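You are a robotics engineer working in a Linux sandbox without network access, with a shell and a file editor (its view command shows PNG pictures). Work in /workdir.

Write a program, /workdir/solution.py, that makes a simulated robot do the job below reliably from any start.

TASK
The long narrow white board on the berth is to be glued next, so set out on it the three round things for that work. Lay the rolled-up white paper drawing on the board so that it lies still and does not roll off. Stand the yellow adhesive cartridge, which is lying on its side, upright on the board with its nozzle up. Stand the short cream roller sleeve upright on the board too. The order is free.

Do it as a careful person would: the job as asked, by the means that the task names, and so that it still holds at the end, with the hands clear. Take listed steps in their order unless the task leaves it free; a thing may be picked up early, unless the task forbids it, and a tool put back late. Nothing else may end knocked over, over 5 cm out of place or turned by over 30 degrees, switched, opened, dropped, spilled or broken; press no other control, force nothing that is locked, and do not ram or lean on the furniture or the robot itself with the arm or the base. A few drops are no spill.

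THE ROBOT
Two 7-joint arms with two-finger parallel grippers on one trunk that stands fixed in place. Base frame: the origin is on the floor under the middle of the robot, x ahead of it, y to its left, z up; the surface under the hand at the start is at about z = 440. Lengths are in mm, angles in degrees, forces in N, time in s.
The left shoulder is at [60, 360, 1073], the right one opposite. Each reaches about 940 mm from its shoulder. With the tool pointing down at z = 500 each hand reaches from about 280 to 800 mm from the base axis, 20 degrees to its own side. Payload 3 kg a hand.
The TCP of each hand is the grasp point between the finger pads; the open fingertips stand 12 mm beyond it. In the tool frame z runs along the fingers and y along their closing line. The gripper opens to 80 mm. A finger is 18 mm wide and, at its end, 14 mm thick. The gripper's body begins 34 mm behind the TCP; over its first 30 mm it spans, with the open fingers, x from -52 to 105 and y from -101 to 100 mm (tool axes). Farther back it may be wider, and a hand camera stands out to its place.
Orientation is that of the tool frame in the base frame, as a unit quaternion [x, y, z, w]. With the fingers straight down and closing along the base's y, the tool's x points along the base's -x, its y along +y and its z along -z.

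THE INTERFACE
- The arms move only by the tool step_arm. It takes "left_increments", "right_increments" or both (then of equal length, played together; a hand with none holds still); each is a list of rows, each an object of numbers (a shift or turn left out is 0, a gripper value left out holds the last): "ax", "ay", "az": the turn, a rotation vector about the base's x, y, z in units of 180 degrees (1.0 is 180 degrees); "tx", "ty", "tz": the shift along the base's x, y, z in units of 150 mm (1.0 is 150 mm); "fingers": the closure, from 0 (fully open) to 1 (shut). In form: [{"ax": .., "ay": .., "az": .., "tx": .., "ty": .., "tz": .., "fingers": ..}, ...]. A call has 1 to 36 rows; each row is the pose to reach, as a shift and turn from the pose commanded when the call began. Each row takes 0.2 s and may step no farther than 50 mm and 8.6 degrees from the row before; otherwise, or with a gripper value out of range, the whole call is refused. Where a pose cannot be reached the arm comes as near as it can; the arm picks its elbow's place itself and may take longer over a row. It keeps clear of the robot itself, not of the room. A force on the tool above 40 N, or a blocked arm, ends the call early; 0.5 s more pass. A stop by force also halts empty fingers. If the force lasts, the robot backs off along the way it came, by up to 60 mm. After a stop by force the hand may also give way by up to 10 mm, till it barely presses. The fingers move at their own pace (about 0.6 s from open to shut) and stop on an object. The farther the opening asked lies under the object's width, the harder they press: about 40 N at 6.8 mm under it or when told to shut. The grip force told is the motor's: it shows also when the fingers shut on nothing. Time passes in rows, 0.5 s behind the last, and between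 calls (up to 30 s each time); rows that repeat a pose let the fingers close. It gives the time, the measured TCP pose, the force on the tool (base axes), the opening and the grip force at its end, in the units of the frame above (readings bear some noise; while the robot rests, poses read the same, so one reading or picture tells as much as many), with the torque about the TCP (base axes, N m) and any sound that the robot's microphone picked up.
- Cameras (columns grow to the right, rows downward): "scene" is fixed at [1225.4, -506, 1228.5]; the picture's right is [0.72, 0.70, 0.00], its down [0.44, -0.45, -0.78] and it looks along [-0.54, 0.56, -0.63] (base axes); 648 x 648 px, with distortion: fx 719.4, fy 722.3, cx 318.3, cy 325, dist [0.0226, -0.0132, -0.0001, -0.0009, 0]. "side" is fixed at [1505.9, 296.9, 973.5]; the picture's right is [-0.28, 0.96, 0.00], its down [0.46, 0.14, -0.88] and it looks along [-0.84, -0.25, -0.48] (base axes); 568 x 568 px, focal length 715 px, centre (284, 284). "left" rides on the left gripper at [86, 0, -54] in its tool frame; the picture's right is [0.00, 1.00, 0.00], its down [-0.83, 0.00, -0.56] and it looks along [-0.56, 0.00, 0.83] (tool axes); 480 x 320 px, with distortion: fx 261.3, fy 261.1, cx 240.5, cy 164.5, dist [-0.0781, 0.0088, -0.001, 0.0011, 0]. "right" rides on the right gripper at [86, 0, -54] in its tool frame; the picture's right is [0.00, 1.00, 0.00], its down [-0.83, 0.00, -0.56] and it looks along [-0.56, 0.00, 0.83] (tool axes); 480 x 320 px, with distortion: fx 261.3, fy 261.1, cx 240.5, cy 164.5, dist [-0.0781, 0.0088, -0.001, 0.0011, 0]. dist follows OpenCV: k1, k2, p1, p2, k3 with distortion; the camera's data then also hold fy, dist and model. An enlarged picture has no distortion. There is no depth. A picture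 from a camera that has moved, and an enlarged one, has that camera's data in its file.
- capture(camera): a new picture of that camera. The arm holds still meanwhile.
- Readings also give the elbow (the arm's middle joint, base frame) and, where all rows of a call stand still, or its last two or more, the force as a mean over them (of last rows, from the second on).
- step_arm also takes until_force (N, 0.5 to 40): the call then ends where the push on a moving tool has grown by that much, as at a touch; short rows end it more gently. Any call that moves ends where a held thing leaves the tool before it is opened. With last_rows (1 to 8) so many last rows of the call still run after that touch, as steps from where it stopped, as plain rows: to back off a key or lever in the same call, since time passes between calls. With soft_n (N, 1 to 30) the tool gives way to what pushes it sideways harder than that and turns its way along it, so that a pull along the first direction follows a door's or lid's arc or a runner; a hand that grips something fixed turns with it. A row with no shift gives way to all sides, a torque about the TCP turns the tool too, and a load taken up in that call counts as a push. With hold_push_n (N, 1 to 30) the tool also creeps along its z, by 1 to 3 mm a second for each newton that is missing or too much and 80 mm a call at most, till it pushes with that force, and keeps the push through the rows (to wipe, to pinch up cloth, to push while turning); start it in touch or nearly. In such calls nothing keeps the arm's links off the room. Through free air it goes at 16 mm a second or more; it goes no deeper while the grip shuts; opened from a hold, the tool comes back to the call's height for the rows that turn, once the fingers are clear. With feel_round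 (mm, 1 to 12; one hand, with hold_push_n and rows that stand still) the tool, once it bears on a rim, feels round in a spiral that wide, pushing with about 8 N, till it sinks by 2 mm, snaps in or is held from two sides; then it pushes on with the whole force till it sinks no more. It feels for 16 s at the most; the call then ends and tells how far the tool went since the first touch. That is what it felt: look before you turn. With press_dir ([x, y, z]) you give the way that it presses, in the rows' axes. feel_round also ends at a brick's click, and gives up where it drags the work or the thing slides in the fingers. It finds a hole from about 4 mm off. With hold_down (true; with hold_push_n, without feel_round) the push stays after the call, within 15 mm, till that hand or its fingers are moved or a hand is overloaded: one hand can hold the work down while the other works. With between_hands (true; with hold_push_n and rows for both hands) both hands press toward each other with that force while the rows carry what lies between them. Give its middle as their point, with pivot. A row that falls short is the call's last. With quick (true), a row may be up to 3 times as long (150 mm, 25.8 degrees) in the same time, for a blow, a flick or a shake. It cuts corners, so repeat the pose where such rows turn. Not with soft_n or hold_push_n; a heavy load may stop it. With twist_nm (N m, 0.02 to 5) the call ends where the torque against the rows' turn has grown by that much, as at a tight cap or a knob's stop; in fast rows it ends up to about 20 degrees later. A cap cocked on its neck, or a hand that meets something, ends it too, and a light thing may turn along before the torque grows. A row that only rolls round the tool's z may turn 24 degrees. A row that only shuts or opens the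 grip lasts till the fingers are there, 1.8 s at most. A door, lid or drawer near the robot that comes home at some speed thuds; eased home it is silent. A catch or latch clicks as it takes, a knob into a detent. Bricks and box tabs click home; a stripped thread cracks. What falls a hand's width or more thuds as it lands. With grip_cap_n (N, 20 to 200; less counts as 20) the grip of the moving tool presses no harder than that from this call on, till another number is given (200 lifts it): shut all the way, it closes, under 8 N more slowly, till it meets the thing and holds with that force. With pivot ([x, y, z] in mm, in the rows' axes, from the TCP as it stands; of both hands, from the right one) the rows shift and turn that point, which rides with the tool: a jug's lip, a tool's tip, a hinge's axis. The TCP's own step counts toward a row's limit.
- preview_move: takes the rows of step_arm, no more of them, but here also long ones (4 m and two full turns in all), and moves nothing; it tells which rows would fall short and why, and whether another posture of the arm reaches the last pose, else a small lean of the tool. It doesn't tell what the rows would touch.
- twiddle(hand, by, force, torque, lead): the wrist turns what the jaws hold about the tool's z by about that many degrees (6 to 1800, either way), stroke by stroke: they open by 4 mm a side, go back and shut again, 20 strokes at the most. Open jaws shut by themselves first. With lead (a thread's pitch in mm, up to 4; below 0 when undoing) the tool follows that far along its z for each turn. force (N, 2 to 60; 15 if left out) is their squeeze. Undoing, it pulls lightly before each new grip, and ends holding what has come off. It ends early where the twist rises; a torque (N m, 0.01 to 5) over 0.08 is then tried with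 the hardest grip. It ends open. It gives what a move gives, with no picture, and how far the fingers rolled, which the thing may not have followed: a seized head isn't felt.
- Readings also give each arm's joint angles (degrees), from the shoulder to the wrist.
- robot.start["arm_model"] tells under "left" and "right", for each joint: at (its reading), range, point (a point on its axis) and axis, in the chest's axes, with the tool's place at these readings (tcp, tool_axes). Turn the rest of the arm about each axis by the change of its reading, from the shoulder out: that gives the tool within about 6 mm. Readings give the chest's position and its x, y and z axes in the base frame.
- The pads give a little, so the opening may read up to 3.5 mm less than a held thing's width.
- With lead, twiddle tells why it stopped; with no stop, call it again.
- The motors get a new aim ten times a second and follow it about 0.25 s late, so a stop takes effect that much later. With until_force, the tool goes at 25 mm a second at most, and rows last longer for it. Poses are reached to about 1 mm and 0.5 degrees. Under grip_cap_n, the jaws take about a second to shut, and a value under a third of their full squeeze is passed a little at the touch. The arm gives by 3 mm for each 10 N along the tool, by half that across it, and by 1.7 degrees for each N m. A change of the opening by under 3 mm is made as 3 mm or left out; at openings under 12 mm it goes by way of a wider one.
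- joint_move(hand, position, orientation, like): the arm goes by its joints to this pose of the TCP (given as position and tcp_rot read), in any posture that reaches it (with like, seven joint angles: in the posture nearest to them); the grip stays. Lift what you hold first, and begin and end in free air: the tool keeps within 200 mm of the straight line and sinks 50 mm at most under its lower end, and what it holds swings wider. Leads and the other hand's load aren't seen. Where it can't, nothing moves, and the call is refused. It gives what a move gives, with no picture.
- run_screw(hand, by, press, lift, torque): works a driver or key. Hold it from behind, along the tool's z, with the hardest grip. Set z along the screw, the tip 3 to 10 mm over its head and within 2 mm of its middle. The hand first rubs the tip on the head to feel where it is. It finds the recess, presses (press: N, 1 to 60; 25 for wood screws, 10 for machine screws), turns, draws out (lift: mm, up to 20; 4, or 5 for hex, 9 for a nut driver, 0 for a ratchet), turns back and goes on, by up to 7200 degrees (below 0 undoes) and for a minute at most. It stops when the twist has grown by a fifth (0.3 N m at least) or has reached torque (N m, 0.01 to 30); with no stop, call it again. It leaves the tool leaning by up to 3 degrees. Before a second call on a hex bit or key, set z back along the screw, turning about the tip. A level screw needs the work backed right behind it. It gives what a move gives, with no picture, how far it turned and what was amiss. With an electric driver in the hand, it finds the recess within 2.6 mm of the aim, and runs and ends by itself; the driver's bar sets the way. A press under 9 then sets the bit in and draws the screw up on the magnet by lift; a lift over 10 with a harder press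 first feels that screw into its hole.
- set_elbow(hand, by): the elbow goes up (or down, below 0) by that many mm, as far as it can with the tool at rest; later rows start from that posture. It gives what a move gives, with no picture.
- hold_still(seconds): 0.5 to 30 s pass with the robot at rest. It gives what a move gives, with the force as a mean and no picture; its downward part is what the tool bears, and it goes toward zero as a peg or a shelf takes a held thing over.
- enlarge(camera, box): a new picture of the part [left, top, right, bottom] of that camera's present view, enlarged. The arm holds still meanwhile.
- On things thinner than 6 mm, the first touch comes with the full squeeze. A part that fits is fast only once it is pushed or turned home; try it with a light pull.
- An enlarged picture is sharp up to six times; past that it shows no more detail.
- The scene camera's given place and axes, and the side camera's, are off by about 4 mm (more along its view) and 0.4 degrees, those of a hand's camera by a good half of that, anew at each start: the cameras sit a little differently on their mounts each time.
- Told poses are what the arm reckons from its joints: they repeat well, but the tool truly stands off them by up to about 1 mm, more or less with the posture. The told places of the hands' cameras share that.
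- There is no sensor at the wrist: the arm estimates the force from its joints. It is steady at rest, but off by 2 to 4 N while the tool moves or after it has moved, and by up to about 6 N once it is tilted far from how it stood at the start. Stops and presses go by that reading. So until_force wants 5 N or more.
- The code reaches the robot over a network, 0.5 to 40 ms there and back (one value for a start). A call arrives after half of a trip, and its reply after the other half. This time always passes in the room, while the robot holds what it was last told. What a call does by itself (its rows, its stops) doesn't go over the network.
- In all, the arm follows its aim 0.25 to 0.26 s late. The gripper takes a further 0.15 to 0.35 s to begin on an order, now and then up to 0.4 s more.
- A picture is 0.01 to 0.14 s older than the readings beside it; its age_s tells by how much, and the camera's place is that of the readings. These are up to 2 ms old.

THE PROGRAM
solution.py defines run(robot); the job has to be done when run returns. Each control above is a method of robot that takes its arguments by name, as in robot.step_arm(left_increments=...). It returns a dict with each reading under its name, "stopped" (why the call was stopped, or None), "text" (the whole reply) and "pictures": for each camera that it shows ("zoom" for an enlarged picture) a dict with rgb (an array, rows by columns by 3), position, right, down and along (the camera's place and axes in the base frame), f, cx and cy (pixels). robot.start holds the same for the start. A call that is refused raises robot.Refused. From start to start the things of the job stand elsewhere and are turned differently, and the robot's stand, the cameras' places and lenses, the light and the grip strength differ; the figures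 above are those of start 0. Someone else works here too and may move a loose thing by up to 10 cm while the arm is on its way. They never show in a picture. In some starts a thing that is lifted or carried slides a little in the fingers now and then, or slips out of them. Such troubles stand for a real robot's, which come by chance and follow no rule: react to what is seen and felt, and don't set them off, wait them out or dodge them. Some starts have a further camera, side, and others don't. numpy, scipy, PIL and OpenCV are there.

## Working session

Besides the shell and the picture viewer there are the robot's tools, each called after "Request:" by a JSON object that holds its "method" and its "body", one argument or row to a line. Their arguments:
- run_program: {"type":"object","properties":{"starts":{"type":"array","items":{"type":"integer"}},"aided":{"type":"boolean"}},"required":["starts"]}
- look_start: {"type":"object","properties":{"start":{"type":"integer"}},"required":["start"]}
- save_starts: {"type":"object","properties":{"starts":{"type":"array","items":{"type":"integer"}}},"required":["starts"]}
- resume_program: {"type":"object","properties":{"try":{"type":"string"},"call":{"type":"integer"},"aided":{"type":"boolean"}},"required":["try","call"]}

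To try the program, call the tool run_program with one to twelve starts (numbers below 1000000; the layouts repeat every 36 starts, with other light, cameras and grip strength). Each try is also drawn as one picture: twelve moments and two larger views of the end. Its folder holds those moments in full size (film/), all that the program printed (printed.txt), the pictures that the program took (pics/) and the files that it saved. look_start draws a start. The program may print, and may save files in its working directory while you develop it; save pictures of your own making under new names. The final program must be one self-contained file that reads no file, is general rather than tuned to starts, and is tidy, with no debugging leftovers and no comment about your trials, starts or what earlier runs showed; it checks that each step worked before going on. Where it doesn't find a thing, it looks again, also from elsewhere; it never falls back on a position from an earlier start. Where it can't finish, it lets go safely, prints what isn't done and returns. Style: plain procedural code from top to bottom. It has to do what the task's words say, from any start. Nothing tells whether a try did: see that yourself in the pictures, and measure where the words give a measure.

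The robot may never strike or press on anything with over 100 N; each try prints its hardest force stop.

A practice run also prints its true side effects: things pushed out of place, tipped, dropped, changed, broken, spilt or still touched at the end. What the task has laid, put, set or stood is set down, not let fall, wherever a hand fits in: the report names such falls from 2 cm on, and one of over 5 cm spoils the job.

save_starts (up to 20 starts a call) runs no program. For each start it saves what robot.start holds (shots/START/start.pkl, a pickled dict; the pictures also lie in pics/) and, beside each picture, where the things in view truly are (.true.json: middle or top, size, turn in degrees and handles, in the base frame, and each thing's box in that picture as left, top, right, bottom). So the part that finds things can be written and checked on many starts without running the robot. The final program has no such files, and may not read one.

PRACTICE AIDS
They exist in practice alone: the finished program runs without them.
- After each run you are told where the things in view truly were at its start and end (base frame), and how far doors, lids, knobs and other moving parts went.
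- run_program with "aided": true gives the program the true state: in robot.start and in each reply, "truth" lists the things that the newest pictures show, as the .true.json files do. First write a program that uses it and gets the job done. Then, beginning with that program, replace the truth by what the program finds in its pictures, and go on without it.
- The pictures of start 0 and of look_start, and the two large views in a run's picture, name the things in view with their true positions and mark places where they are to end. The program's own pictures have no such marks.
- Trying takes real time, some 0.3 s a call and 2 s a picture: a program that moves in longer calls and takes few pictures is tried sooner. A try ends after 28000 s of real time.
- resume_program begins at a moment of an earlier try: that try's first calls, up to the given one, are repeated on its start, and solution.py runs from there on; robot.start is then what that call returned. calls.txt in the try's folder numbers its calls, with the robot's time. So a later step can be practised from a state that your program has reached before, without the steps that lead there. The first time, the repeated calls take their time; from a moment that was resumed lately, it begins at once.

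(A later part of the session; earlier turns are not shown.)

```bash
cd /workdir; for s in 2052 2070 2129 2235 2020 2296 2081; do echo "=== $s"; awk '{printf "%s:%s:%s ", $1,$2,substr($4,1,4)}' runs/046_start$s/calls.txt; echo; done; ls runs/046_start2039/pics | head -80
```

```text
=== 2052
1:2.5:step 2:5.0:step 3:5.0:capt 4:5.0:capt 5:5.1:capt 6:5.2:capt 7:15.3:step 8:18.3:step 9:18.3:capt 10:22.7:step 11:26.1:step 12:26.1:capt 13:26.1:capt 14:26.3:capt 15:50.7:step 16:50.8:capt 17:52.7:step 18:52.7:capt 19:55.9:step 20:58.2:step 21:59.9:step 22:66.9:step 23:71.6:step 24:71.6:capt 25:71.7:capt 26:73.3:step 27:76.2:step 28:77.5:step 29:79.0:step 30:80.8:step 31:82.8:hold 32:82.8:capt 33:82.8:capt 34:82.8:capt 35:83.0:capt 36:91.5:step 37:95.4:step 38:96.9:join 39:103.7:step 40:103.7:capt 41:105.7:step 42:105.7:capt 43:109.0:step 44:111.0:step 45:112.8:step 46:112.8:capt 47:119.5:step 48:119.5:capt 49:119.9:capt 50:120.0:capt 51:121.8:step 52:123.9:step 53:123.9:capt 54:125.5:step 55:127.0:step 56:128.7:step 57:130.7:hold 58:130.8:capt 59:130.8:capt 60:130.8:capt 61:130.9:capt 62:140.3:step 63:144.5:step 64:144.5:capt 65:146.9:step 66:146.9:capt 67:150.1:step 68:152.2:step 69:158.4:step 70:162.3:step 71:164.8:step 72:166.5:step 73:173.1:step 74:174.7:join 75:176.7:hold 76:176.7:capt 77:176.7:capt 78:176.8:capt 79:176.9:capt 80:188.6:step 81:188.6:capt 82:190.7:step 83:190.7:capt 84:194.5:step 85:195.2:step 86:197.9:step 87:206.0:step 88:214.2:step 89:215.7:hold 90:221.2:step 91:221.2:capt 92:221.3:capt 93:223.0:step 94:225.2:step 95:226.5:step 96:228.0:step 97:229.7:step 98:231.8:hold 99:231.8:capt 100:231.8:capt 101:231.9:capt 102:232.0:capt 103:241.6:step 104:247.0:step 105:251.1:step 106:255.2:step 107:259.2:step 108:261.7:step 109:267.6:step 110:269.6:hold 111:269.6:capt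 112:269.6:capt 113:269.7:capt 114:269.8:capt 
=== 2070
1:3.1:step 2:5.2:step 3:5.2:capt 4:5.3:capt 5:5.4:capt 6:5.5:capt 7:17.0:step 8:19.9:step 9:19.9:capt 10:23.9:step 11:26.9:step 12:26.9:capt 13:26.9:capt 14:27.0:capt 15:49.7:step 16:49.7:capt 17:51.6:step 18:51.6:capt 19:54.9:step 20:57.3:step 21:59.0:step 22:65.1:step 23:65.1:capt 24:65.2:capt 25:66.8:step 26:69.7:step 27:71.0:step 28:72.6:step 29:74.3:step 30:76.3:hold 31:76.3:capt 32:76.4:capt 33:76.4:capt 34:76.5:capt 35:84.4:step 36:84.4:capt 37:86.6:step 38:86.6:capt 39:90.0:step 40:91.1:step 41:92.6:step 42:94.3:step 43:94.3:capt 44:100.8:step 45:105.3:step 46:105.3:capt 47:105.6:capt 48:105.7:capt 49:107.6:step 50:109.8:step 51:109.8:capt 52:111.6:step 53:113.2:step 54:114.9:step 55:116.9:hold 56:116.9:capt 57:117.0:capt 58:117.0:capt 59:117.2:capt 60:127.9:step 61:128.9:join 62:135.5:step 63:135.5:capt 64:137.8:step 65:137.8:capt 66:141.0:step 67:143.4:step 68:151.1:step 69:159.9:step 70:161.4:hold 71:167.2:step 72:167.2:capt 73:167.4:capt 74:169.2:step 75:170.6:step 76:172.4:step 77:173.7:step 78:175.2:step 79:176.5:step 80:178.0:step 81:179.7:step 82:181.7:hold 83:181.8:capt 84:181.8:capt 85:181.9:capt 86:182.0:capt 87:186.5:step 88:186.6:capt 89:186.6:capt 90:186.7:capt 91:192.1:step 92:192.1:capt 93:194.0:step 94:194.0:capt 95:197.1:step 96:199.5:step 97:201.3:step 98:205.7:step 99:205.8:capt 100:205.9:capt 101:207.5:step 102:209.3:step 103:210.4:step 104:212.0:step 105:213.5:step 106:215.0:step 107:216.3:step 108:218.0:step 109:220.0:hold 110:220.1:capt 111:220.1:capt 112:220.2:capt 113:220.3:capt 114:230.1:step 115:235.2:step 116:239.1:step 117:243.2:step 118:247.1:step 119:249.7:step 120:255.2:step 121:257.2:hold 122:257.2:capt 123:257.3:capt 124:257.4:capt 125:257.5:capt 
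=== 2129
1:3.1:step 2:5.8:step 3:5.9:capt 4:6.0:capt 5:6.1:capt 6:6.2:capt 7:16.4:step 8:17.5:join 9:20.0:step 10:20.1:capt 11:24.1:step 12:28.1:step 13:28.2:capt 14:28.2:capt 15:28.4:capt 16:60.1:step 17:60.1:capt 18:62.0:step 19:62.1:capt 20:65.4:step 21:68.5:step 22:70.3:step 23:77.8:step 24:77.8:capt 25:77.9:capt 26:79.7:step 27:82.5:step 28:83.9:step 29:85.4:step 30:87.3:step 31:89.4:hold 32:89.4:capt 33:89.5:capt 34:89.6:capt 35:89.7:capt 36:96.8:step 37:96.8:capt 38:99.0:step 39:99.0:capt 40:102.4:step 41:104.3:step 42:106.1:step 43:106.1:capt 44:112.2:step 45:112.2:capt 46:112.5:capt 47:112.6:capt 48:114.4:step 49:116.5:step 50:116.5:capt 51:118.3:step 52:119.8:step 53:121.6:step 54:123.6:hold 55:123.7:capt 56:123.8:capt 57:123.8:capt 58:124.0:capt 59:131.9:step 60:133.4:join 61:139.7:step 62:139.7:capt 63:141.8:step 64:141.8:capt 65:145.6:step 66:146.7:step 67:149.0:step 68:153.5:step 69:154.8:hold 70:156.6:step 71:158.3:step 72:165.5:step 73:167.2:join 74:169.2:hold 75:169.3:capt 76:169.3:capt 77:169.4:capt 78:169.6:capt 79:178.3:step 80:178.4:capt 81:180.4:step 82:180.4:capt 83:183.8:step 84:186.3:step 85:200.5:step 86:202.1:hold 87:208.9:step 88:209.0:capt 89:209.1:capt 90:211.1:step 91:213.5:step 92:215.0:step 93:216.6:step 94:218.3:step 95:220.3:hold 96:220.4:capt 97:220.5:capt 98:220.6:capt 99:220.7:capt 100:229.6:step 101:230.8:join 102:236.1:step 103:240.0:step 104:244.2:step 105:248.3:step 106:250.9:step 107:256.9:step 108:258.9:hold 109:258.9:capt 110:259.0:capt 111:259.1:capt 112:259.2:capt 
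=== 2235
1:2.8:step 2:6.2:step 3:9.5:step 4:9.5:capt 5:9.5:capt 6:9.6:capt 7:9.7:capt 8:17.1:step 9:18.3:join 10:21.1:step 11:21.2:capt 12:24.9:step 13:27.6:step 14:27.6:capt 15:27.7:capt 16:27.8:capt 17:51.6:step 18:51.7:capt 19:53.5:step 20:53.6:capt 21:57.6:step 22:60.1:step 23:61.8:step 24:68.0:step 25:72.3:step 26:76.7:step 27:76.7:capt 28:76.8:capt 29:78.4:step 30:80.8:step 31:82.3:step 32:83.9:step 33:85.6:step 34:87.6:hold 35:87.6:capt 36:87.6:capt 37:87.7:capt 38:87.8:capt 39:96.5:step 40:99.8:step 41:101.1:join 42:109.0:step 43:109.1:capt 44:111.0:step 45:111.0:capt 46:114.1:step 47:117.4:step 48:120.0:step 49:121.4:hold 50:128.6:step 51:128.6:capt 52:128.7:capt 53:130.7:step 54:132.3:step 55:133.3:step 56:134.5:step 57:135.8:step 58:137.3:step 59:138.7:step 60:140.4:step 61:142.4:hold 62:142.4:capt 63:142.5:capt 64:142.5:capt 65:142.7:capt 66:151.6:step 67:157.7:step 68:157.7:capt 69:159.8:step 70:159.9:capt 71:163.3:step 72:164.4:step 73:166.3:step 74:168.1:step 75:168.2:capt 76:173.3:step 77:176.2:step 78:176.2:capt 79:176.5:capt 80:176.6:capt 81:178.4:step 82:180.8:step 83:180.9:capt 84:182.7:step 85:184.0:step 86:185.7:step 87:187.7:hold 88:187.7:capt 89:187.8:capt 90:187.9:capt 91:188.0:capt 92:197.8:step 93:199.8:hold 94:199.8:capt 95:199.8:capt 96:199.9:capt 97:200.0:capt 
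=== 2020
1:3.2:step 2:6.4:step 3:9.5:step 4:9.5:capt 5:9.6:capt 6:9.7:capt 7:9.9:capt 8:21.1:step 9:22.2:join 10:25.0:step 11:25.1:capt 12:28.9:step 13:32.2:step 14:32.2:capt 15:32.3:capt 16:32.4:capt 17:55.7:step 18:55.8:capt 19:57.7:step 20:57.8:capt 21:61.0:step 22:64.4:step 23:66.1:step 24:72.7:step 25:72.7:capt 26:72.8:capt 27:74.4:step 28:77.4:step 29:78.9:step 30:80.2:step 31:82.0:step 32:84.0:hold 33:84.0:capt 34:84.1:capt 35:84.1:capt 36:84.3:capt 37:91.1:step 38:91.2:capt 39:93.3:step 40:93.4:capt 41:96.8:step 42:98.8:step 43:100.5:step 44:100.5:capt 45:106.8:step 46:106.8:capt 47:107.1:capt 48:107.2:capt 49:109.0:step 50:111.1:step 51:111.1:capt 52:112.7:step 53:114.0:step 54:115.9:step 55:117.9:hold 56:117.9:capt 57:118.0:capt 58:118.1:capt 59:118.2:capt 60:127.5:step 61:129.0:join 62:135.5:step 63:139.2:step 64:139.3:capt 65:141.4:step 66:141.4:capt 67:144.8:step 68:147.4:step 69:155.5:step 70:165.7:step 71:167.2:hold 72:173.8:step 73:173.8:capt 74:174.0:capt 75:175.8:step 76:178.4:step 77:179.7:step 78:181.2:step 79:183.0:step 80:185.0:hold 81:185.0:capt 82:185.1:capt 83:185.2:capt 84:185.3:capt 85:193.6:step 86:195.2:join 87:200.2:step 88:204.1:step 89:208.2:step 90:212.2:step 91:214.7:step 92:219.8:step 93:221.8:hold 94:221.8:capt 95:221.9:capt 96:222.0:capt 97:222.1:capt 
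=== 2296
1:2.7:step 2:5.4:step 3:5.5:capt 4:5.5:capt 5:5.6:capt 6:5.8:capt 7:16.3:step 8:18.9:step 9:18.9:capt 10:22.5:step 11:25.4:step 12:25.5:capt 13:25.5:capt 14:25.7:capt 15:49.8:step 16:49.8:capt 17:51.7:step 18:51.7:capt 19:55.0:step 20:57.8:step 21:59.5:step 22:65.9:step 23:65.9:capt 24:66.0:capt 25:67.7:step 26:70.6:step 27:72.1:step 28:73.7:step 29:75.4:step 30:77.4:hold 31:77.4:capt 32:77.5:capt 33:77.6:capt 34:77.7:capt 35:84.8:step 36:84.9:capt 37:86.8:step 38:86.8:capt 39:90.2:step 40:91.8:step 41:93.5:step 42:93.5:capt 43:98.7:step 44:102.2:step 45:102.2:capt 46:102.4:capt 47:102.6:capt 48:104.6:step 49:107.1:step 50:107.1:capt 51:108.9:step 52:110.4:step 53:112.2:step 54:114.2:hold 55:114.2:capt 56:114.3:capt 57:114.3:capt 58:114.5:capt 59:123.8:step 60:125.2:join 61:131.8:step 62:135.2:step 63:135.2:capt 64:137.2:step 65:137.3:capt 66:140.4:step 67:143.1:step 68:151.7:step 69:156.8:step 70:165.8:step 71:167.4:hold 72:173.8:step 73:173.8:capt 74:173.9:capt 75:175.8:step 76:178.1:step 77:179.4:step 78:180.9:step 79:182.8:step 80:184.8:hold 81:184.9:capt 82:184.9:capt 83:185.0:capt 84:185.1:capt 85:194.3:step 86:196.2:join 87:201.5:step 88:205.4:step 89:209.6:step 90:213.3:step 91:215.8:step 92:221.8:step 93:223.8:hold 94:223.8:capt 95:223.9:capt 96:223.9:capt 97:224.1:capt 
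=== 2081
1:3.0:step 2:6.0:step 3:6.0:capt 4:6.1:capt 5:6.2:capt 6:6.3:capt 7:15.2:step 8:18.2:step 9:18.2:capt 10:21.9:step 11:21.9:capt 12:22.0:capt 13:22.2:capt 14:54.1:step 15:54.1:capt 16:56.1:step 17:56.1:capt 18:59.4:step 19:61.8:step 20:63.5:step 21:70.0:step 22:70.0:capt 23:70.2:capt 24:72.1:step 25:75.0:step 26:76.6:step 27:78.1:step 28:79.8:step 29:81.8:hold 30:81.9:capt 31:82.0:capt 32:82.0:capt 33:82.2:capt 34:89.9:step 35:90.0:capt 36:92.2:step 37:92.2:capt 38:95.6:step 39:97.7:step 40:99.4:step 41:99.4:capt 42:105.8:step 43:105.8:capt 44:106.0:capt 45:106.2:capt 46:108.0:step 47:110.4:step 48:110.5:capt 49:112.2:step 50:113.8:step 51:115.5:step 52:117.5:hold 53:117.6:capt 54:117.6:capt 55:117.7:capt 56:117.8:capt 57:126.5:step 58:128.0:join 59:133.5:step 60:136.6:step 61:136.7:capt 62:138.9:step 63:138.9:capt 64:142.4:step 65:144.7:step 66:155.0:step 67:165.8:step 68:167.3:hold 69:174.7:step 70:174.8:capt 71:174.9:capt 72:176.9:step 73:179.4:step 74:180.9:step 75:182.2:step 76:184.0:step 77:186.0:hold 78:186.0:capt 79:186.1:capt 80:186.2:capt 81:186.3:capt 82:194.6:step 83:196.3:join 84:201.8:step 85:205.8:step 86:209.9:step 87:213.8:step 88:216.4:step 89:222.3:step 90:224.3:hold 91:224.3:capt 92:224.4:capt 93:224.5:capt 94:224.6:capt 
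000_left.json
000_left.png
000_right.json
000_right.png
000_scene.json
000_scene.png
000_side.json
000_side.png
003_right.json
003_right.png
004_left.json
004_left.png
006_scene.json
006_scene.png
007_side.json
007_side.png
011_left.json
011_left.png
015_right.json
015_right.png
016_scene.json
016_scene.png
017_side.json
017_side.png
020_right.json
020_right.png
022_right.json
022_right.png
030_scene.json
030_scene.png
031_side.json
031_side.png
040_right.json
040_right.png
041_left.json
041_left.png
042_scene.json
042_scene.png
043_side.json
043_side.png
048_left.json
048_left.png
050_left.json
050_left.png
055_left.json
055_left.png
058_left.json
058_left.png
059_scene.json
059_scene.png
060_side.json
060_side.png
063_left.json
063_left.png
069_right.json
069_right.png
070_left.json
070_left.png
071_scene.json
071_scene.png
072_side.json
072_side.png
077_right.json
077_right.png
080_right.json
080_right.png
087_right.json
087_right.png
088_left.json
088_left.png
089_scene.json
089_scene.png
090_side.json
090_side.png
092_right.json
092_right.png
096_right.json
096_right.png
097_left.json
097_left.png
```

```bash
cd /workdir; sed -n 1050,1558p solution.py
```

```text
LOOKOUT = dict(left=np.array([380.0, 300.0, 830.0]), right=np.array([420.0, -120.0, 820.0]))
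REST = dict(left=np.array([370.0, 330.0, 1000.0]), right=np.array([420.0, -140.0, 950.0]))


def send(job, hand, places, frames, opening=None, **options):
    """One call of step_arm through these poses; True if nothing stopped it."""
    place, frame = pose_of(job, hand)
    steps = np.hstack([(places - place) / 150, turn_between(frame, frames) / np.pi])
    fingers = {} if opening is None else {'fingers': float(1 - opening / 80)}
    rows = [dict(zip(('tx', 'ty', 'tz', 'ax', 'ay', 'az'), map(float, step)), **fingers) for step in steps]
    try:
        job['reading'] = job['robot'].step_arm(**{hand + '_increments': rows}, **options)
    except job['robot'].Refused:
        return False
    return not job['reading']['stopped']


def follow(job, hand, places, frames, pace=30.0, **options):
    """Go from the present pose through these ones in rows of a given length; True on arrival."""
    place, frame = pose_of(job, hand)
    places, frames = np.vstack([place, places]), np.concatenate([frame[None], frames])
    turns = turn_between(frames[:-1], frames[1:])
    efforts = np.maximum(np.linalg.norm(np.diff(places, axis=0), axis=1) / pace,
                         np.degrees(np.linalg.norm(turns, axis=1)) / min(pace / 4, 7.0)) + 1e-6
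    marks = np.r_[0, np.cumsum(efforts)]
    times = np.linspace(0, marks[-1], int(marks[-1]) + 2)[1:]
    leg = np.clip(np.searchsorted(marks, times) - 1, 0, len(turns) - 1)
    share = ((times - marks[leg]) / efforts[leg])[:, None]
    places, frames = places[leg] + share * (places[leg + 1] - places[leg]), turn(share * turns[leg]) @ frames[leg]
    for part in np.array_split(np.arange(len(times)), len(times) // 25 + 1):
        if not send(job, hand, places[part], frames[part], **options):
            return False
        place, frame = pose_of(job, hand)
        if (np.linalg.norm(place - places[part[-1]]) > 8
                or np.linalg.norm(turn_between(frame, frames[part[-1]])) > np.radians(3)):
            return False
    return True


def move(job, hand, place, frame, pace=20.0, **options):
    return follow(job, hand, place[None], frame[None], pace, **options)


def shift(job, hand, by, pace=20.0, **options):
    place, frame = pose_of(job, hand)
    return move(job, hand, place + by, frame, pace, **options)


def set_fingers(job, hand, opening, **options):
    place, frame = pose_of(job, hand)
    send(job, hand, np.tile(place, (3, 1)), np.tile(frame, (3, 1, 1)), opening, **options)


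def wait(job, seconds):
    job['reading'] = job['robot'].hold_still(seconds=seconds)


def travel(job, goals, **options):
    """Go by the best route to the hover of one of these goals; gives that goal, or None."""
    best = None
    for goal in goals:
        if best is None or goal['cost'] + 0.9 < best[0]:
            places, frames, cost = plan_route(job, goal)
            if cost < 8 and (best is None or goal['cost'] + cost < best[0]):
                best = goal['cost'] + cost, goal, places, frames
    if best is None:
        return None
    _, goal, places, frames = best
    return goal if follow(job, goal['hand'], places[1:], frames[1:], 22.0 if job['held'] else 32.0, **options) else None


def park(job, hand):
    """Take a hand to its rest. The upper arm is about upright there, so its twist can be undone on the spot."""
    goal = dict(hand=hand, place=REST[hand], frame=tool_frame(0, 12), hover=0.0, cost=0.0)
    if np.linalg.norm(pose_of(job, hand)[0] - REST[hand]) > 20 and travel(job, [goal]):
        reading = job['reading']
        first, second, twist, *others = reading[hand + '_joint angles']
        if abs(twist) > 10:
            with contextlib.suppress(job['robot'].Refused):
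                job['reading'] = job['robot'].joint_move(hand=hand, position=reading[hand + '_position'],
                                                         orientation=reading[hand + '_tcp_rot'],
                                                         like=[first + twist, second, 0.0, *others])


# ---------------------------------------------------------------- looking

def take_views(job, *hands, fixed=True):
    """New pictures from these hands' cameras and from the fixed ones."""
    cameras = [camera for camera in job['robot'].start['pictures'] if camera not in HANDS and fixed]
    return [make_view(job, camera, job['robot'].capture(camera=camera)['pictures'][camera])
            for camera in [*hands, *cameras]]


def look_at(job, point):
    """Aim a hand's camera at a point, from over the known part of the berth; gives the new views."""
    anchors = [pose['centre'] for pose in job['things'].values()] + [board_end(job), job['board']['centre']]
    frames = np.array([tool_frame(yaw, lean) for yaw in range(-90, 91, 30) for lean in range(-15, 46, 15)])
    goals = []
    for hand in HANDS:
        spots = [np.r_[(LOOKOUT[hand] + share * (anchor - LOOKOUT[hand]))[:2], height]
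                 for anchor in anchors for share in (0.0, 0.4, 0.8) for height in (760, 820)]
        places, turned = np.repeat(spots, len(frames), axis=0), np.tile(frames, (len(spots), 1, 1))
        sight = point - places - turned @ [86, 0, -54]
        cost = (8 * (1 - dot(unit(sight), turned @ unit(np.array([-0.42, 0, 0.9]))))
                + (np.linalg.norm(sight, axis=1) / 500) ** 2
                + 0.1 * np.linalg.norm(turn_between(tool_frame(0, 10), turned), axis=1))
        near = np.argsort(cost)[:200]
        cost = cost[near] + pose_cost(job, hand, places[near], turned[near], [0.0])
        best = near[np.argmin(cost)]
        goals.append(dict(hand=hand, place=places[best], frame=turned[best], hover=0.0, cost=cost.min()))
    goal = min(goals, key=lambda goal: goal['cost'])
    park(job, HANDS[goal['hand'] == 'right'])
    travel(job, [goal])
    return take_views(job, goal['hand'], fixed=False)


def board_end(job):
    """A point of the board close to its end at the robot."""
    return job['board']['centre'] - 0.45 * BOARD_LENGTH * job['board']['axis']


def locate(job, name, views):
    """Bring what is known of a thing up to date with new views; gives its pose if they show it.

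    It is likeliest where it was. If it should show there but doesn't, it is marked as lost.
    """
    known, found = job['things'].get(name), search(job, views, name)
    if known:
        found.append(refine(job, views, name, known['standing'], known['row']))

    def merit(pose):
        if not known:
            return pose['match']
        stayed = not known['lost'] and not has_moved(known, pose, 20)
        return pose['match'] + 0.1 * stayed - 0.1 * ramp(np.linalg.norm(pose['centre'] - known['centre']), 150, 300)

    best = max(found, key=merit, default=None)
    if best is None or merit(best) < SURE:
        if known and match(views, name, known['centre'][None], known['axis'][None], prior=0.8)[0] < 0.5:
            job['things'][name] = dict(known, lost=True)
        return None
    row = best['row']
    if name == 'sleeve' and known and not best['standing']:      # its ends look alike; the top fell outward
        if dot(best['axis'], best['centre'] - known['centre'] if known['standing'] else known['axis']) < 0:
            row = end_for_end(row)
    job['things'][name] = refine(job, views, name, best['standing'], row, 3.0)
    return job['things'][name]


def locate_board(job, views):
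    """Find the board, or find it anew if it fits these views clearly better elsewhere; True if so."""
    known, least = job.get('board'), 0.45
    if known:
        least = max(least, match(views, 'board', known['centre'][None], known['axis'][None])[0] + 0.15)
    found = [pose for pose in search(job, views, 'board') if pose['match'] > least]
    if found:
        job['board'] = max(found, key=lambda pose: pose['match'])
    return bool(found)


def is_known(job, name):
    return name in job['things'] and not job['things'][name]['lost']


def has_moved(before, after, limit):
    """True if two fits of a thing differ by over a limit. Along its axis a fit is less sure, so that counts less."""
    offset, slant = after['centre'] - before['centre'], np.linalg.norm(np.cross(before['axis'], after['axis']))
    offset -= 0.4 * dot(offset, after['axis']) * after['axis']
    return max(np.linalg.norm(offset), slant * SHAPES[after['name']]['half']) > limit


def take_stock(job, views):
    """Fit the board and the things afresh to these views; False if they show no board."""
    earlier = job.pop('board', None)
    if not locate_board(job, views):
        job['board'] = earlier
        return False
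    job['things'] = {}
    for name in SHAPES:
        locate(job, name, views)
    return True


def survey(job):
    """Draw the hands back, find everything roughly, and then look closer; False if there is no board."""
    views = [make_view(job, hand, job['robot'].start['pictures'][hand]) for hand in HANDS]
    for lean in (5, 30, -20):
        for hand in reversed(HANDS):
            move(job, hand, LOOKOUT[hand], tool_frame(0, lean + 15 * (hand == 'right')), 25.0)
        views += take_views(job, *HANDS)
        if take_stock(job, views):
            break
    else:
        return False
    map_room(job, views[2:])
    views = [view for view in views[2:] if view['camera'] in HANDS] + look_at(job, board_end(job))
    if job['things']:
        views += look_at(job, np.mean([pose['centre'] for pose in job['things'].values()], axis=0))
    fixed = take_views(job)
    take_stock(job, views + fixed)
    for view in fixed:
        job['camera shifts'][view['camera']] = camera_shift(job, view)
        view['position'] += job['camera shifts'][view['camera']]
    take_stock(job, views + fixed)
    map_room(job, views + fixed)
    return True


def look_for(job, name):
    """Look for a thing round the place where it was last, further and further off, until it shows."""
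    board, views = job['board'], take_views(job, *HANDS)
    near = job['things'][name]['centre'] if name in job['things'] else (board_end(job) + board['centre']) / 2
    across = np.cross(UP, board['axis'])
    for along, side in ((0, 0), (0, -1), (0, 1), (-1, -0.5), (1, -0.5), (-1, -1.5), (1, -1.5), (1, 1)):
        if locate(job, name, views):
            return True
        views += look_at(job, np.r_[(near + 220 * (along * board['axis'] + side * across))[:2], BERTH_Z])
    return locate(job, name, views) is not None


def is_set_out(job, name):
    pose, shape = job['things'].get(name), SHAPES[name]
    if not is_known(job, name) or pose['standing'] != shape['stands']:
        return False
    ends = pose['centre'] + np.outer([-1, 1], pose['axis']) * shape['half'] * (not shape['stands'])
    along, across = on_board(job['board'], ends)
    return bool(np.abs(along).max() < BOARD_LENGTH / 2 - shape['radius'] * shape['stands']
                and np.abs(across).max() < BOARD_WIDTH / 2 - 0.7 * shape['radius'])


def fit_hold(job, hand):
    """Look how the heavy cartridge lies between the pads, where it can have swung and slid.

    The light things need no look: they right themselves when they are set down.
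    """
    if job['held']['name'] != 'cartridge':
        return
    hold, (place, frame), (view,) = job['held'], pose_of(job, hand), take_views(job, hand, fixed=False)

    def holds(rows):
        """A row holds a swing, a slide along and one across; a shift and a lean toward one pad only serve the fit."""
        swung = turn(rows[:, :1] * [0, 1, 0])
        axes = swung @ hold['axis']
        return swung @ hold['centre'] + rows[:, 1:2] * axes + rows[:, 2:3] * np.cross([0, 1, 0], axes), axes

    def agreement(rows, reach):
        centres, axes = holds(rows)
        centres, axes = centres + rows[:, 3:4] * [0, 1, 0], unit(axes + rows[:, 4:] * [0, 1, 0])
        return held_match(view, place + centres @ frame.T, axes @ frame.T, reach)

    fits = []
    for swing in (0.0, 0.25, -0.25):
        row = np.array([swing, 0, 0, 0, 0])
        for reach, spread in ((5.0, [0.2, 12, 4, 1.5, 0.05]), (2.5, [0.06, 4, 3, 1.5, 0.03]),
                              (1.0, [0.03, 2, 1.5, 0.7, 0.012])):
            row, value = minimise(lambda rows: np.abs(rows) @ [0.2, 0.002, 0.006, 0.004, 0.3] - agreement(rows, reach),
                                  row, spread)
        fits.append((row, value))
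    row, value = min(fits, key=lambda fit: fit[1])
    if value < -0.35:
        centres, axes = holds(row[None])
        job['held'] = dict(name=hold['name'], centre=centres[0], axis=axes[0])


# ---------------------------------------------------------------- picking up and setting down

def still_holds(job, hand):
    least, most = HELD_WIDTH[job['held']['name']]
    if job['reading'][hand + '_grip_force'] < 3:
        wait(job, 0.8)
    return least < opening_of(job, hand) < most and job['reading'][hand + '_grip_force'] >= 3


def held_pose(job, hand):
    place, frame = pose_of(job, hand)
    return place + frame @ job['held']['centre'], frame @ job['held']['axis']


def let_go(job, hand, lost):
    """Note where the thing is left, open by a little so that it settles, open further and draw the hand back."""
    name, (centre, axis) = job['held']['name'], held_pose(job, hand)
    row = np.r_[centre[:2], np.arctan2(axis[1], axis[0]), 0.0]
    job['things'][name] = dict(resting_pose(job, name, SHAPES[name]['stands'] and axis[2] > 0.9, row), lost=lost)
    job['held'] = None
    if not lost:
        set_fingers(job, hand, 2 * SHAPES[name]['radius'] + 5)
    set_fingers(job, hand, max(open_for(name), min(opening_of(job, hand) + 6, 80)))
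    shift(job, hand, -RETREAT * pose_of(job, hand)[1][:, 2], 12.0)


def close_in(job, goals):
    """Bring the open hand up to a thing, looking at it twice on the way; gives the goal as corrected, or None."""
    hand, name = goals[0]['hand'], goals[0]['hold']['name']
    park(job, HANDS[hand == 'right'])
    goal = travel(job, [goal for goal in goals if goal['hand'] == hand], opening=open_for(name))
    if goal is None:
        job['failed grasps'].append((goals[0]['place'], goals[0]['frame'], 2.0))
        return None
    hold, place, frame = goal['hold'], goal['place'], goal['frame']
    for back, limit in ((130, 20), (60, 12)):
        expected = job['things'][name]
        if back < 130:
            move(job, hand, place - back * frame[:, 2], frame, 12.0)
        pose = locate(job, name, take_views(job, hand, fixed=False)) or job['things'][name]
        if pose['lost'] or pose['standing'] != expected['standing'] or has_moved(expected, pose, limit):
            job['failed grasps'].append((place, frame, 2.0 if pose['lost'] else 0.4))
            shift(job, hand, (back - 130) * frame[:, 2])
            return None
        hold = dict(hold, axis=hold['axis'] * np.sign(dot(pose['axis'], frame @ hold['axis'])))
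        place, frame = aligned(hold, pose['centre'], pose['axis'], frame)
    return dict(goal, hold=hold, place=place, frame=frame)


def pick_up(job, grasps):
    """Take a thing by one of these grasps; gives the hand that holds it, or None."""
    grasp = close_in(job, grasps)
    if grasp is None:
        return None
    hand, place, frame, name = grasp['hand'], grasp['place'], grasp['frame'], grasp['hold']['name']
    if not follow(job, hand, place - np.outer([50, 0], frame[:, 2]), np.array([frame, frame]), 5.0, until_force=7):
        move(job, hand, place, frame, 5.0, until_force=5)
    if np.linalg.norm(pose_of(job, hand)[0] - place) < 6:
        set_fingers(job, hand, 0.0, grip_cap_n=SQUEEZE[name])
        job['held'] = grasp['hold']
        if still_holds(job, hand):
            del job['things'][name]
            return hand
        job['held'] = None
        set_fingers(job, hand, max(open_for(name), min(opening_of(job, hand) + 6, 80)))
    job['failed grasps'].append((place, frame, 2.0))
    move(job, hand, place - 110 * frame[:, 2], frame, 12.0)
    return None


def nudge(job, name):
    """Roll a lying thing out of a tight place: stroke over its top till the fingertips drop behind it, then push."""
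    pose, radius = job['things'][name], SHAPES[name]['radius']
    across = unit(np.cross(UP, pose['axis']))
    beside = pose['centre'] + np.outer([-1, 1], across)[:, None] * np.array([[30], [60], [90]])
    room = np.minimum.reduce([grid_gap(job['clutter grid'], beside), ground_gap(job['board'], beside + 12 * UP)]
                             + [thing_gap(other, beside) for other in job['things'].values() if other is not pose])
    way = across * np.sign(room[1].sum() - room[0].sum() + 1e-6)
    lean = turn(np.radians(20) * np.cross(UP, way))
    place, goals = pose['centre'] + lean @ ((radius + 12) * UP - 6 * way), []
    for hand in HANDS:
        for frame in lean @ axis_frames(-UP, np.array([pose['axis'], -pose['axis']])):
            shifts = [-130 * frame[:, 2], 70 * way - radius * UP, -radius * UP]
            goals.append(dict(hand=hand, place=place, frame=frame, hover=shifts[0],
                              cost=pose_cost(job, hand, place[None], frame[None], shifts, name)[0],
                              hold=dict(name=name, centre=(pose['centre'] - place) @ frame, axis=pose['axis'] @ frame)))
    goals = sorted((goal for goal in goals if goal['cost'] < 8), key=lambda goal: goal['cost'])
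    goal = goals and close_in(job, goals)
    if not goal:
        return
    hand, place, frame = goal['hand'], goal['place'], goal['frame']
    for _ in range(4):
        move(job, hand, place + 10 * UP, frame, 5.0, until_force=7)
        move(job, hand, place - radius * UP, frame, 2.5, until_force=5)
        behind = pose_of(job, hand)[0][2] < place[2] - 8
        if behind:
            shift(job, hand, 70 * way, 3.0, until_force=20)
        else:
            shift(job, hand, 2.5 * frame[:, 2], 2.5)
            shift(job, hand, 14 * (way + lean @ way), 3.0)
        shift(job, hand, (60 if behind else 14) * UP, 8.0)
        if behind:
            break
    shift(job, hand, -RETREAT * frame[:, 2])


def shed_cord(job, hand, caught, way):
    """Strip a caught cord off the roll: point that end down at the plug and draw the roll away till the cord is taut.

    The way is low and veers outward, so that the cord drops about where it lay. False if it can't be gone to its end.
    """
    (place, frame), (centre, axis) = pose_of(job, hand), held_pose(job, hand)
    axis = axis * np.sign(dot(caught - place, axis) + 1e-6)
    beyond, toward = SHAPES['roll']['half'] - dot(caught - centre, axis), unit(axis * [1, 1, 0])
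    yaw = np.arctan2(np.cross(way, toward)[2], -dot(way, toward))
    shares, drawn = np.minimum(np.arange(1, 15)[:, None] / 8, 1), np.maximum(np.arange(-7, 7)[:, None] / 6, 0)
    ways = []
    for miss, tilt, veer, climb in itertools.product(np.minimum([0.15, 0.5, 0.9], abs(yaw)), (0.5, 0.75),
                                                     (0.0, 0.15, 0.3), (0.1, 0.3, 0.6, 0.9)):
        tipping = np.minimum(2 * shares, 1) * (tilt + np.arcsin(axis[2])) * np.cross(UP, toward)
        turns = turn(shares * (yaw - np.sign(yaw) * miss) * UP) @ turn(tipping)
        drawing = np.cos(climb) * unit(way + veer * job['board']['axis']) + np.sin(climb) * UP
        path = caught + np.minimum(3 * shares, 1) * (beyond * np.sin(tilt) + 20) * UP + drawn * (beyond + 190) * drawing
        places, frames = path + turns @ (place - caught), turns @ frame
        balls, radii = thing_balls('roll', path + turns @ (centre - caught), turns @ axis)
        cost = (pose_cost(job, hand, places, frames, [0.0], 'roll') + crowding(job, hand, balls, radii)
                + 3 * lack((ground_gap(job['board'], balls) - radii).min(axis=1), 20) * (drawn[:, 0] > 0))
        ways.append((cost.mean() + 0.5 * cost[3:].max() + miss + 0.3 * tilt + climb - veer, places, frames))
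    costs, places, frames = (np.array(part) for part in zip(*ways))
    tracked, strained = track(job['arms'][hand], joints_of(job, hand), places, frames)
    costs += strained + arm_cost(job, hand, tracked.reshape(-1, 7)).reshape(len(ways), -1).max(axis=1)
    best, job['cord moved'] = np.argmin(costs), True
    if costs[best] < np.inf and follow(job, hand, places[best], frames[best], 14.0, until_force=20):
        wait(job, 1.0)
        return True
    if still_holds(job, hand):
        job['failed grasps'].append((place, frame, 2.0))
        move(job, hand, place, frame, 5.0, until_force=7)
    return False


def push_cord_back(job):
    """Push the freed cord out to the bend that it had before, with the shut fingertips just over the berth."""
    lying, sweep = job['cord'][job['cord'][:, 2] < BERTH_Z + 6], 170 * job['board']['axis']
    place = np.r_[(lying[np.argmax(lying @ sweep)] - sweep)[:2], BERTH_Z + 14.5]
    frames = np.array([tool_frame(yaw, 0) for yaw in range(-90, 91, 45)])
    roomy = {**job, 'cord grid': job['cord grid'] + 25}                         # here the cord is meant to be touched
    goals = [dict(hand=hand, place=place, frame=frame, hover=50 * UP, cost=cost) for hand in HANDS
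             for frame, cost in zip(frames, pose_cost(roomy, hand, np.tile(place, (5, 1)), frames, [sweep / 2, 0.0]))]
    goal = travel(job, sorted((goal for goal in goals if goal['cost'] < 8), key=lambda goal: goal['cost']), opening=0.0)
    if goal:
        hand = goal['hand']
        if move(job, hand, place, goal['frame'], 3.0, until_force=5):
            shift(job, hand, sweep, 5.0, until_force=12)
        shift(job, hand, 60 * UP - 0.3 * sweep, 8.0, opening=80.0)
        park(job, hand)


def touch_down(job, hand, place, frame):
    """Lower the held thing until it bears, at about the given pose; True if it does.

    A thing that hangs askew bears early, and a firmer push turns it straight between the pads.
    """
    force = 5
    for _ in range(12):
        before = pose_of(job, hand)[0][2]
        if move(job, hand, place - 14 * UP, frame, 2.5, until_force=force) or not still_holds(job, hand):
            return False
        height = pose_of(job, hand)[0][2]
        stalled = before - height < 1.5
        if height < place[2] + 2 + 3 * stalled or stalled and force > 12:
            break
        force += 4 * stalled
    return True


def put_down(job, hand):
    """Carry the held thing to the board and lower it there by touch; True once it rests as it should."""
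    goal, doubt = None, HOLD_DOUBT[job['held']['name']]
    for _ in range(7):
        if not still_holds(job, hand):
            return False
        fit_hold(job, hand)
        if goal:
            place, frame = aligned(job['held'], goal['centre'], goal['axis'], goal['frame'])
            change = max(np.linalg.norm(place - goal['place']), 90 * np.linalg.norm(turn_between(frame, goal['frame'])))
        if not goal or change > 18 or locate_board(job, take_views(job)):
            goals = choose_placings(job, hand)
            if not goals:
                return False
            goal = travel(job, goals)
            continue
        way_in, frames = place + np.outer([LIFT, doubt + 2], UP), np.array([frame, frame])
        if follow(job, hand, way_in, frames, 8.0) and touch_down(job, hand, place, frame):
            fit_hold(job, hand)
            centre, axis = held_pose(job, hand)
            if dot(axis, goal['axis']) > np.cos(np.radians(5)) and centre[2] < goal['centre'][2] + doubt:
                return True
        if still_holds(job, hand):
            follow(job, hand, way_in[::-1], frames, 8.0)
    return False


def set_out(job, name, attempt):
    """One attempt at a thing; afterwards the hand is empty and the things have been looked at."""
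    for hand in HANDS:
        if abs(joints_of(job, hand)[4]) > np.radians(35):                    # a twisted forearm unwinds at its rest
            park(job, hand)
    pose, grasps = job['things'][name], choose_grasps(job, name)
    if name == 'sleeve' and not pose['standing'] and not grasps:             # it stands as well on its other end
        job['things'][name] = resting_pose(job, name, False, end_for_end(pose['row']))
        grasps = choose_grasps(job, name)
    if not pose['standing'] and (not grasps or grasps[0]['hemmed_in'] and attempt % 3):
        nudge(job, name)
        return check_things(job)
    hand = grasps and pick_up(job, grasps)
    if not hand:
        return check_things(job)
    crossing = name == 'roll' and job['caught'] and attempt < 6 and cord_crossing(job, *held_pose(job, hand))
    if not crossing:
        shift(job, hand, LIFT * UP, 8.0)
    elif not shed_cord(job, hand, *crossing):
        let_go(job, hand, lost=True)
        park(job, hand)
        return check_things(job)
    rests = put_down(job, hand)
    if not rests and still_holds(job, hand):
        rests = not shift(job, hand, -250 * UP, 5.0, until_force=7) and still_holds(job, hand)
    let_go(job, hand, lost=not rests)
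    return check_things(job)


def check_things(job):
    """Let things come to rest, then see where the board and each of them is."""
    wait(job, 1.5)
    views = take_views(job, *HANDS)
    locate_board(job, views)
    for name in SHAPES:
        settled = is_set_out(job, name) and job['things'][name]
        locate(job, name, views)
        if settled and not is_set_out(job, name):                            # look closer before undoing any work
            job['things'][name] = settled
            locate(job, name, look_at(job, settled['centre']) + take_views(job))
```

```bash
cd /workdir; cat build.sh; ls src dev
```

```text
#!/bin/sh
cd /workdir
cat src/a_base.py src/b_see.py src/c_room.py src/d_plan.py src/e_act.py > out/final.py
if [ "$1" = final ]; then cp out/final.py solution.py; else cat out/final.py dev/hook.py > solution.py; fi
python3 -m py_compile solution.py && wc -l out/final.py
dev:
base_exp.py
cam.py
data.py
draw.py
e10a.py
e10b.py
e10c.py
edit.py
exp1.py
exp2.py
exp3.py
exp4.py
exp5.py
exp6.py
exp_head.py
film.py
holdset.py
hook.py
kin_test.py
lg.py
margins.py
mkresume.py
mkshed.py
mock.py
mockall.sh
mode_survey.py
pl.sh
sheets.py
summ.py
t_board.py
t_board2.py
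t_break.py
t_c1.py
t_c17.py
t_c2.py
t_c3.py
t_c4.py
t_caps.py
t_caps2.py
t_caps3.py
t_cart.py
t_caught.py
t_clue.py
t_col.py
t_cord.py
t_cord2.py
t_cr2.py
t_crop.py
t_cross.py
t_cross2.py
t_cross3.py
t_cross4.py
t_elbow.py
t_err.py
t_flip.py
t_gap.py
t_hold.py
t_hold2.py
t_hold3.py
t_hold4.py
t_lay.py
t_line.py
t_loc419.py
t_nud.py
t_pros.py
t_push.py
t_r9.py
t_rail.py
t_room.py
t_route.py
t_see.py
t_short.py
t_skew.py
t_spots.py
t_spots2.py
t_survey.py
t_tocord.py
t_trail.py
t_wall.py

src:
a_base.py
b_see.py
c_room.py
d_plan.py
e_act.py
```

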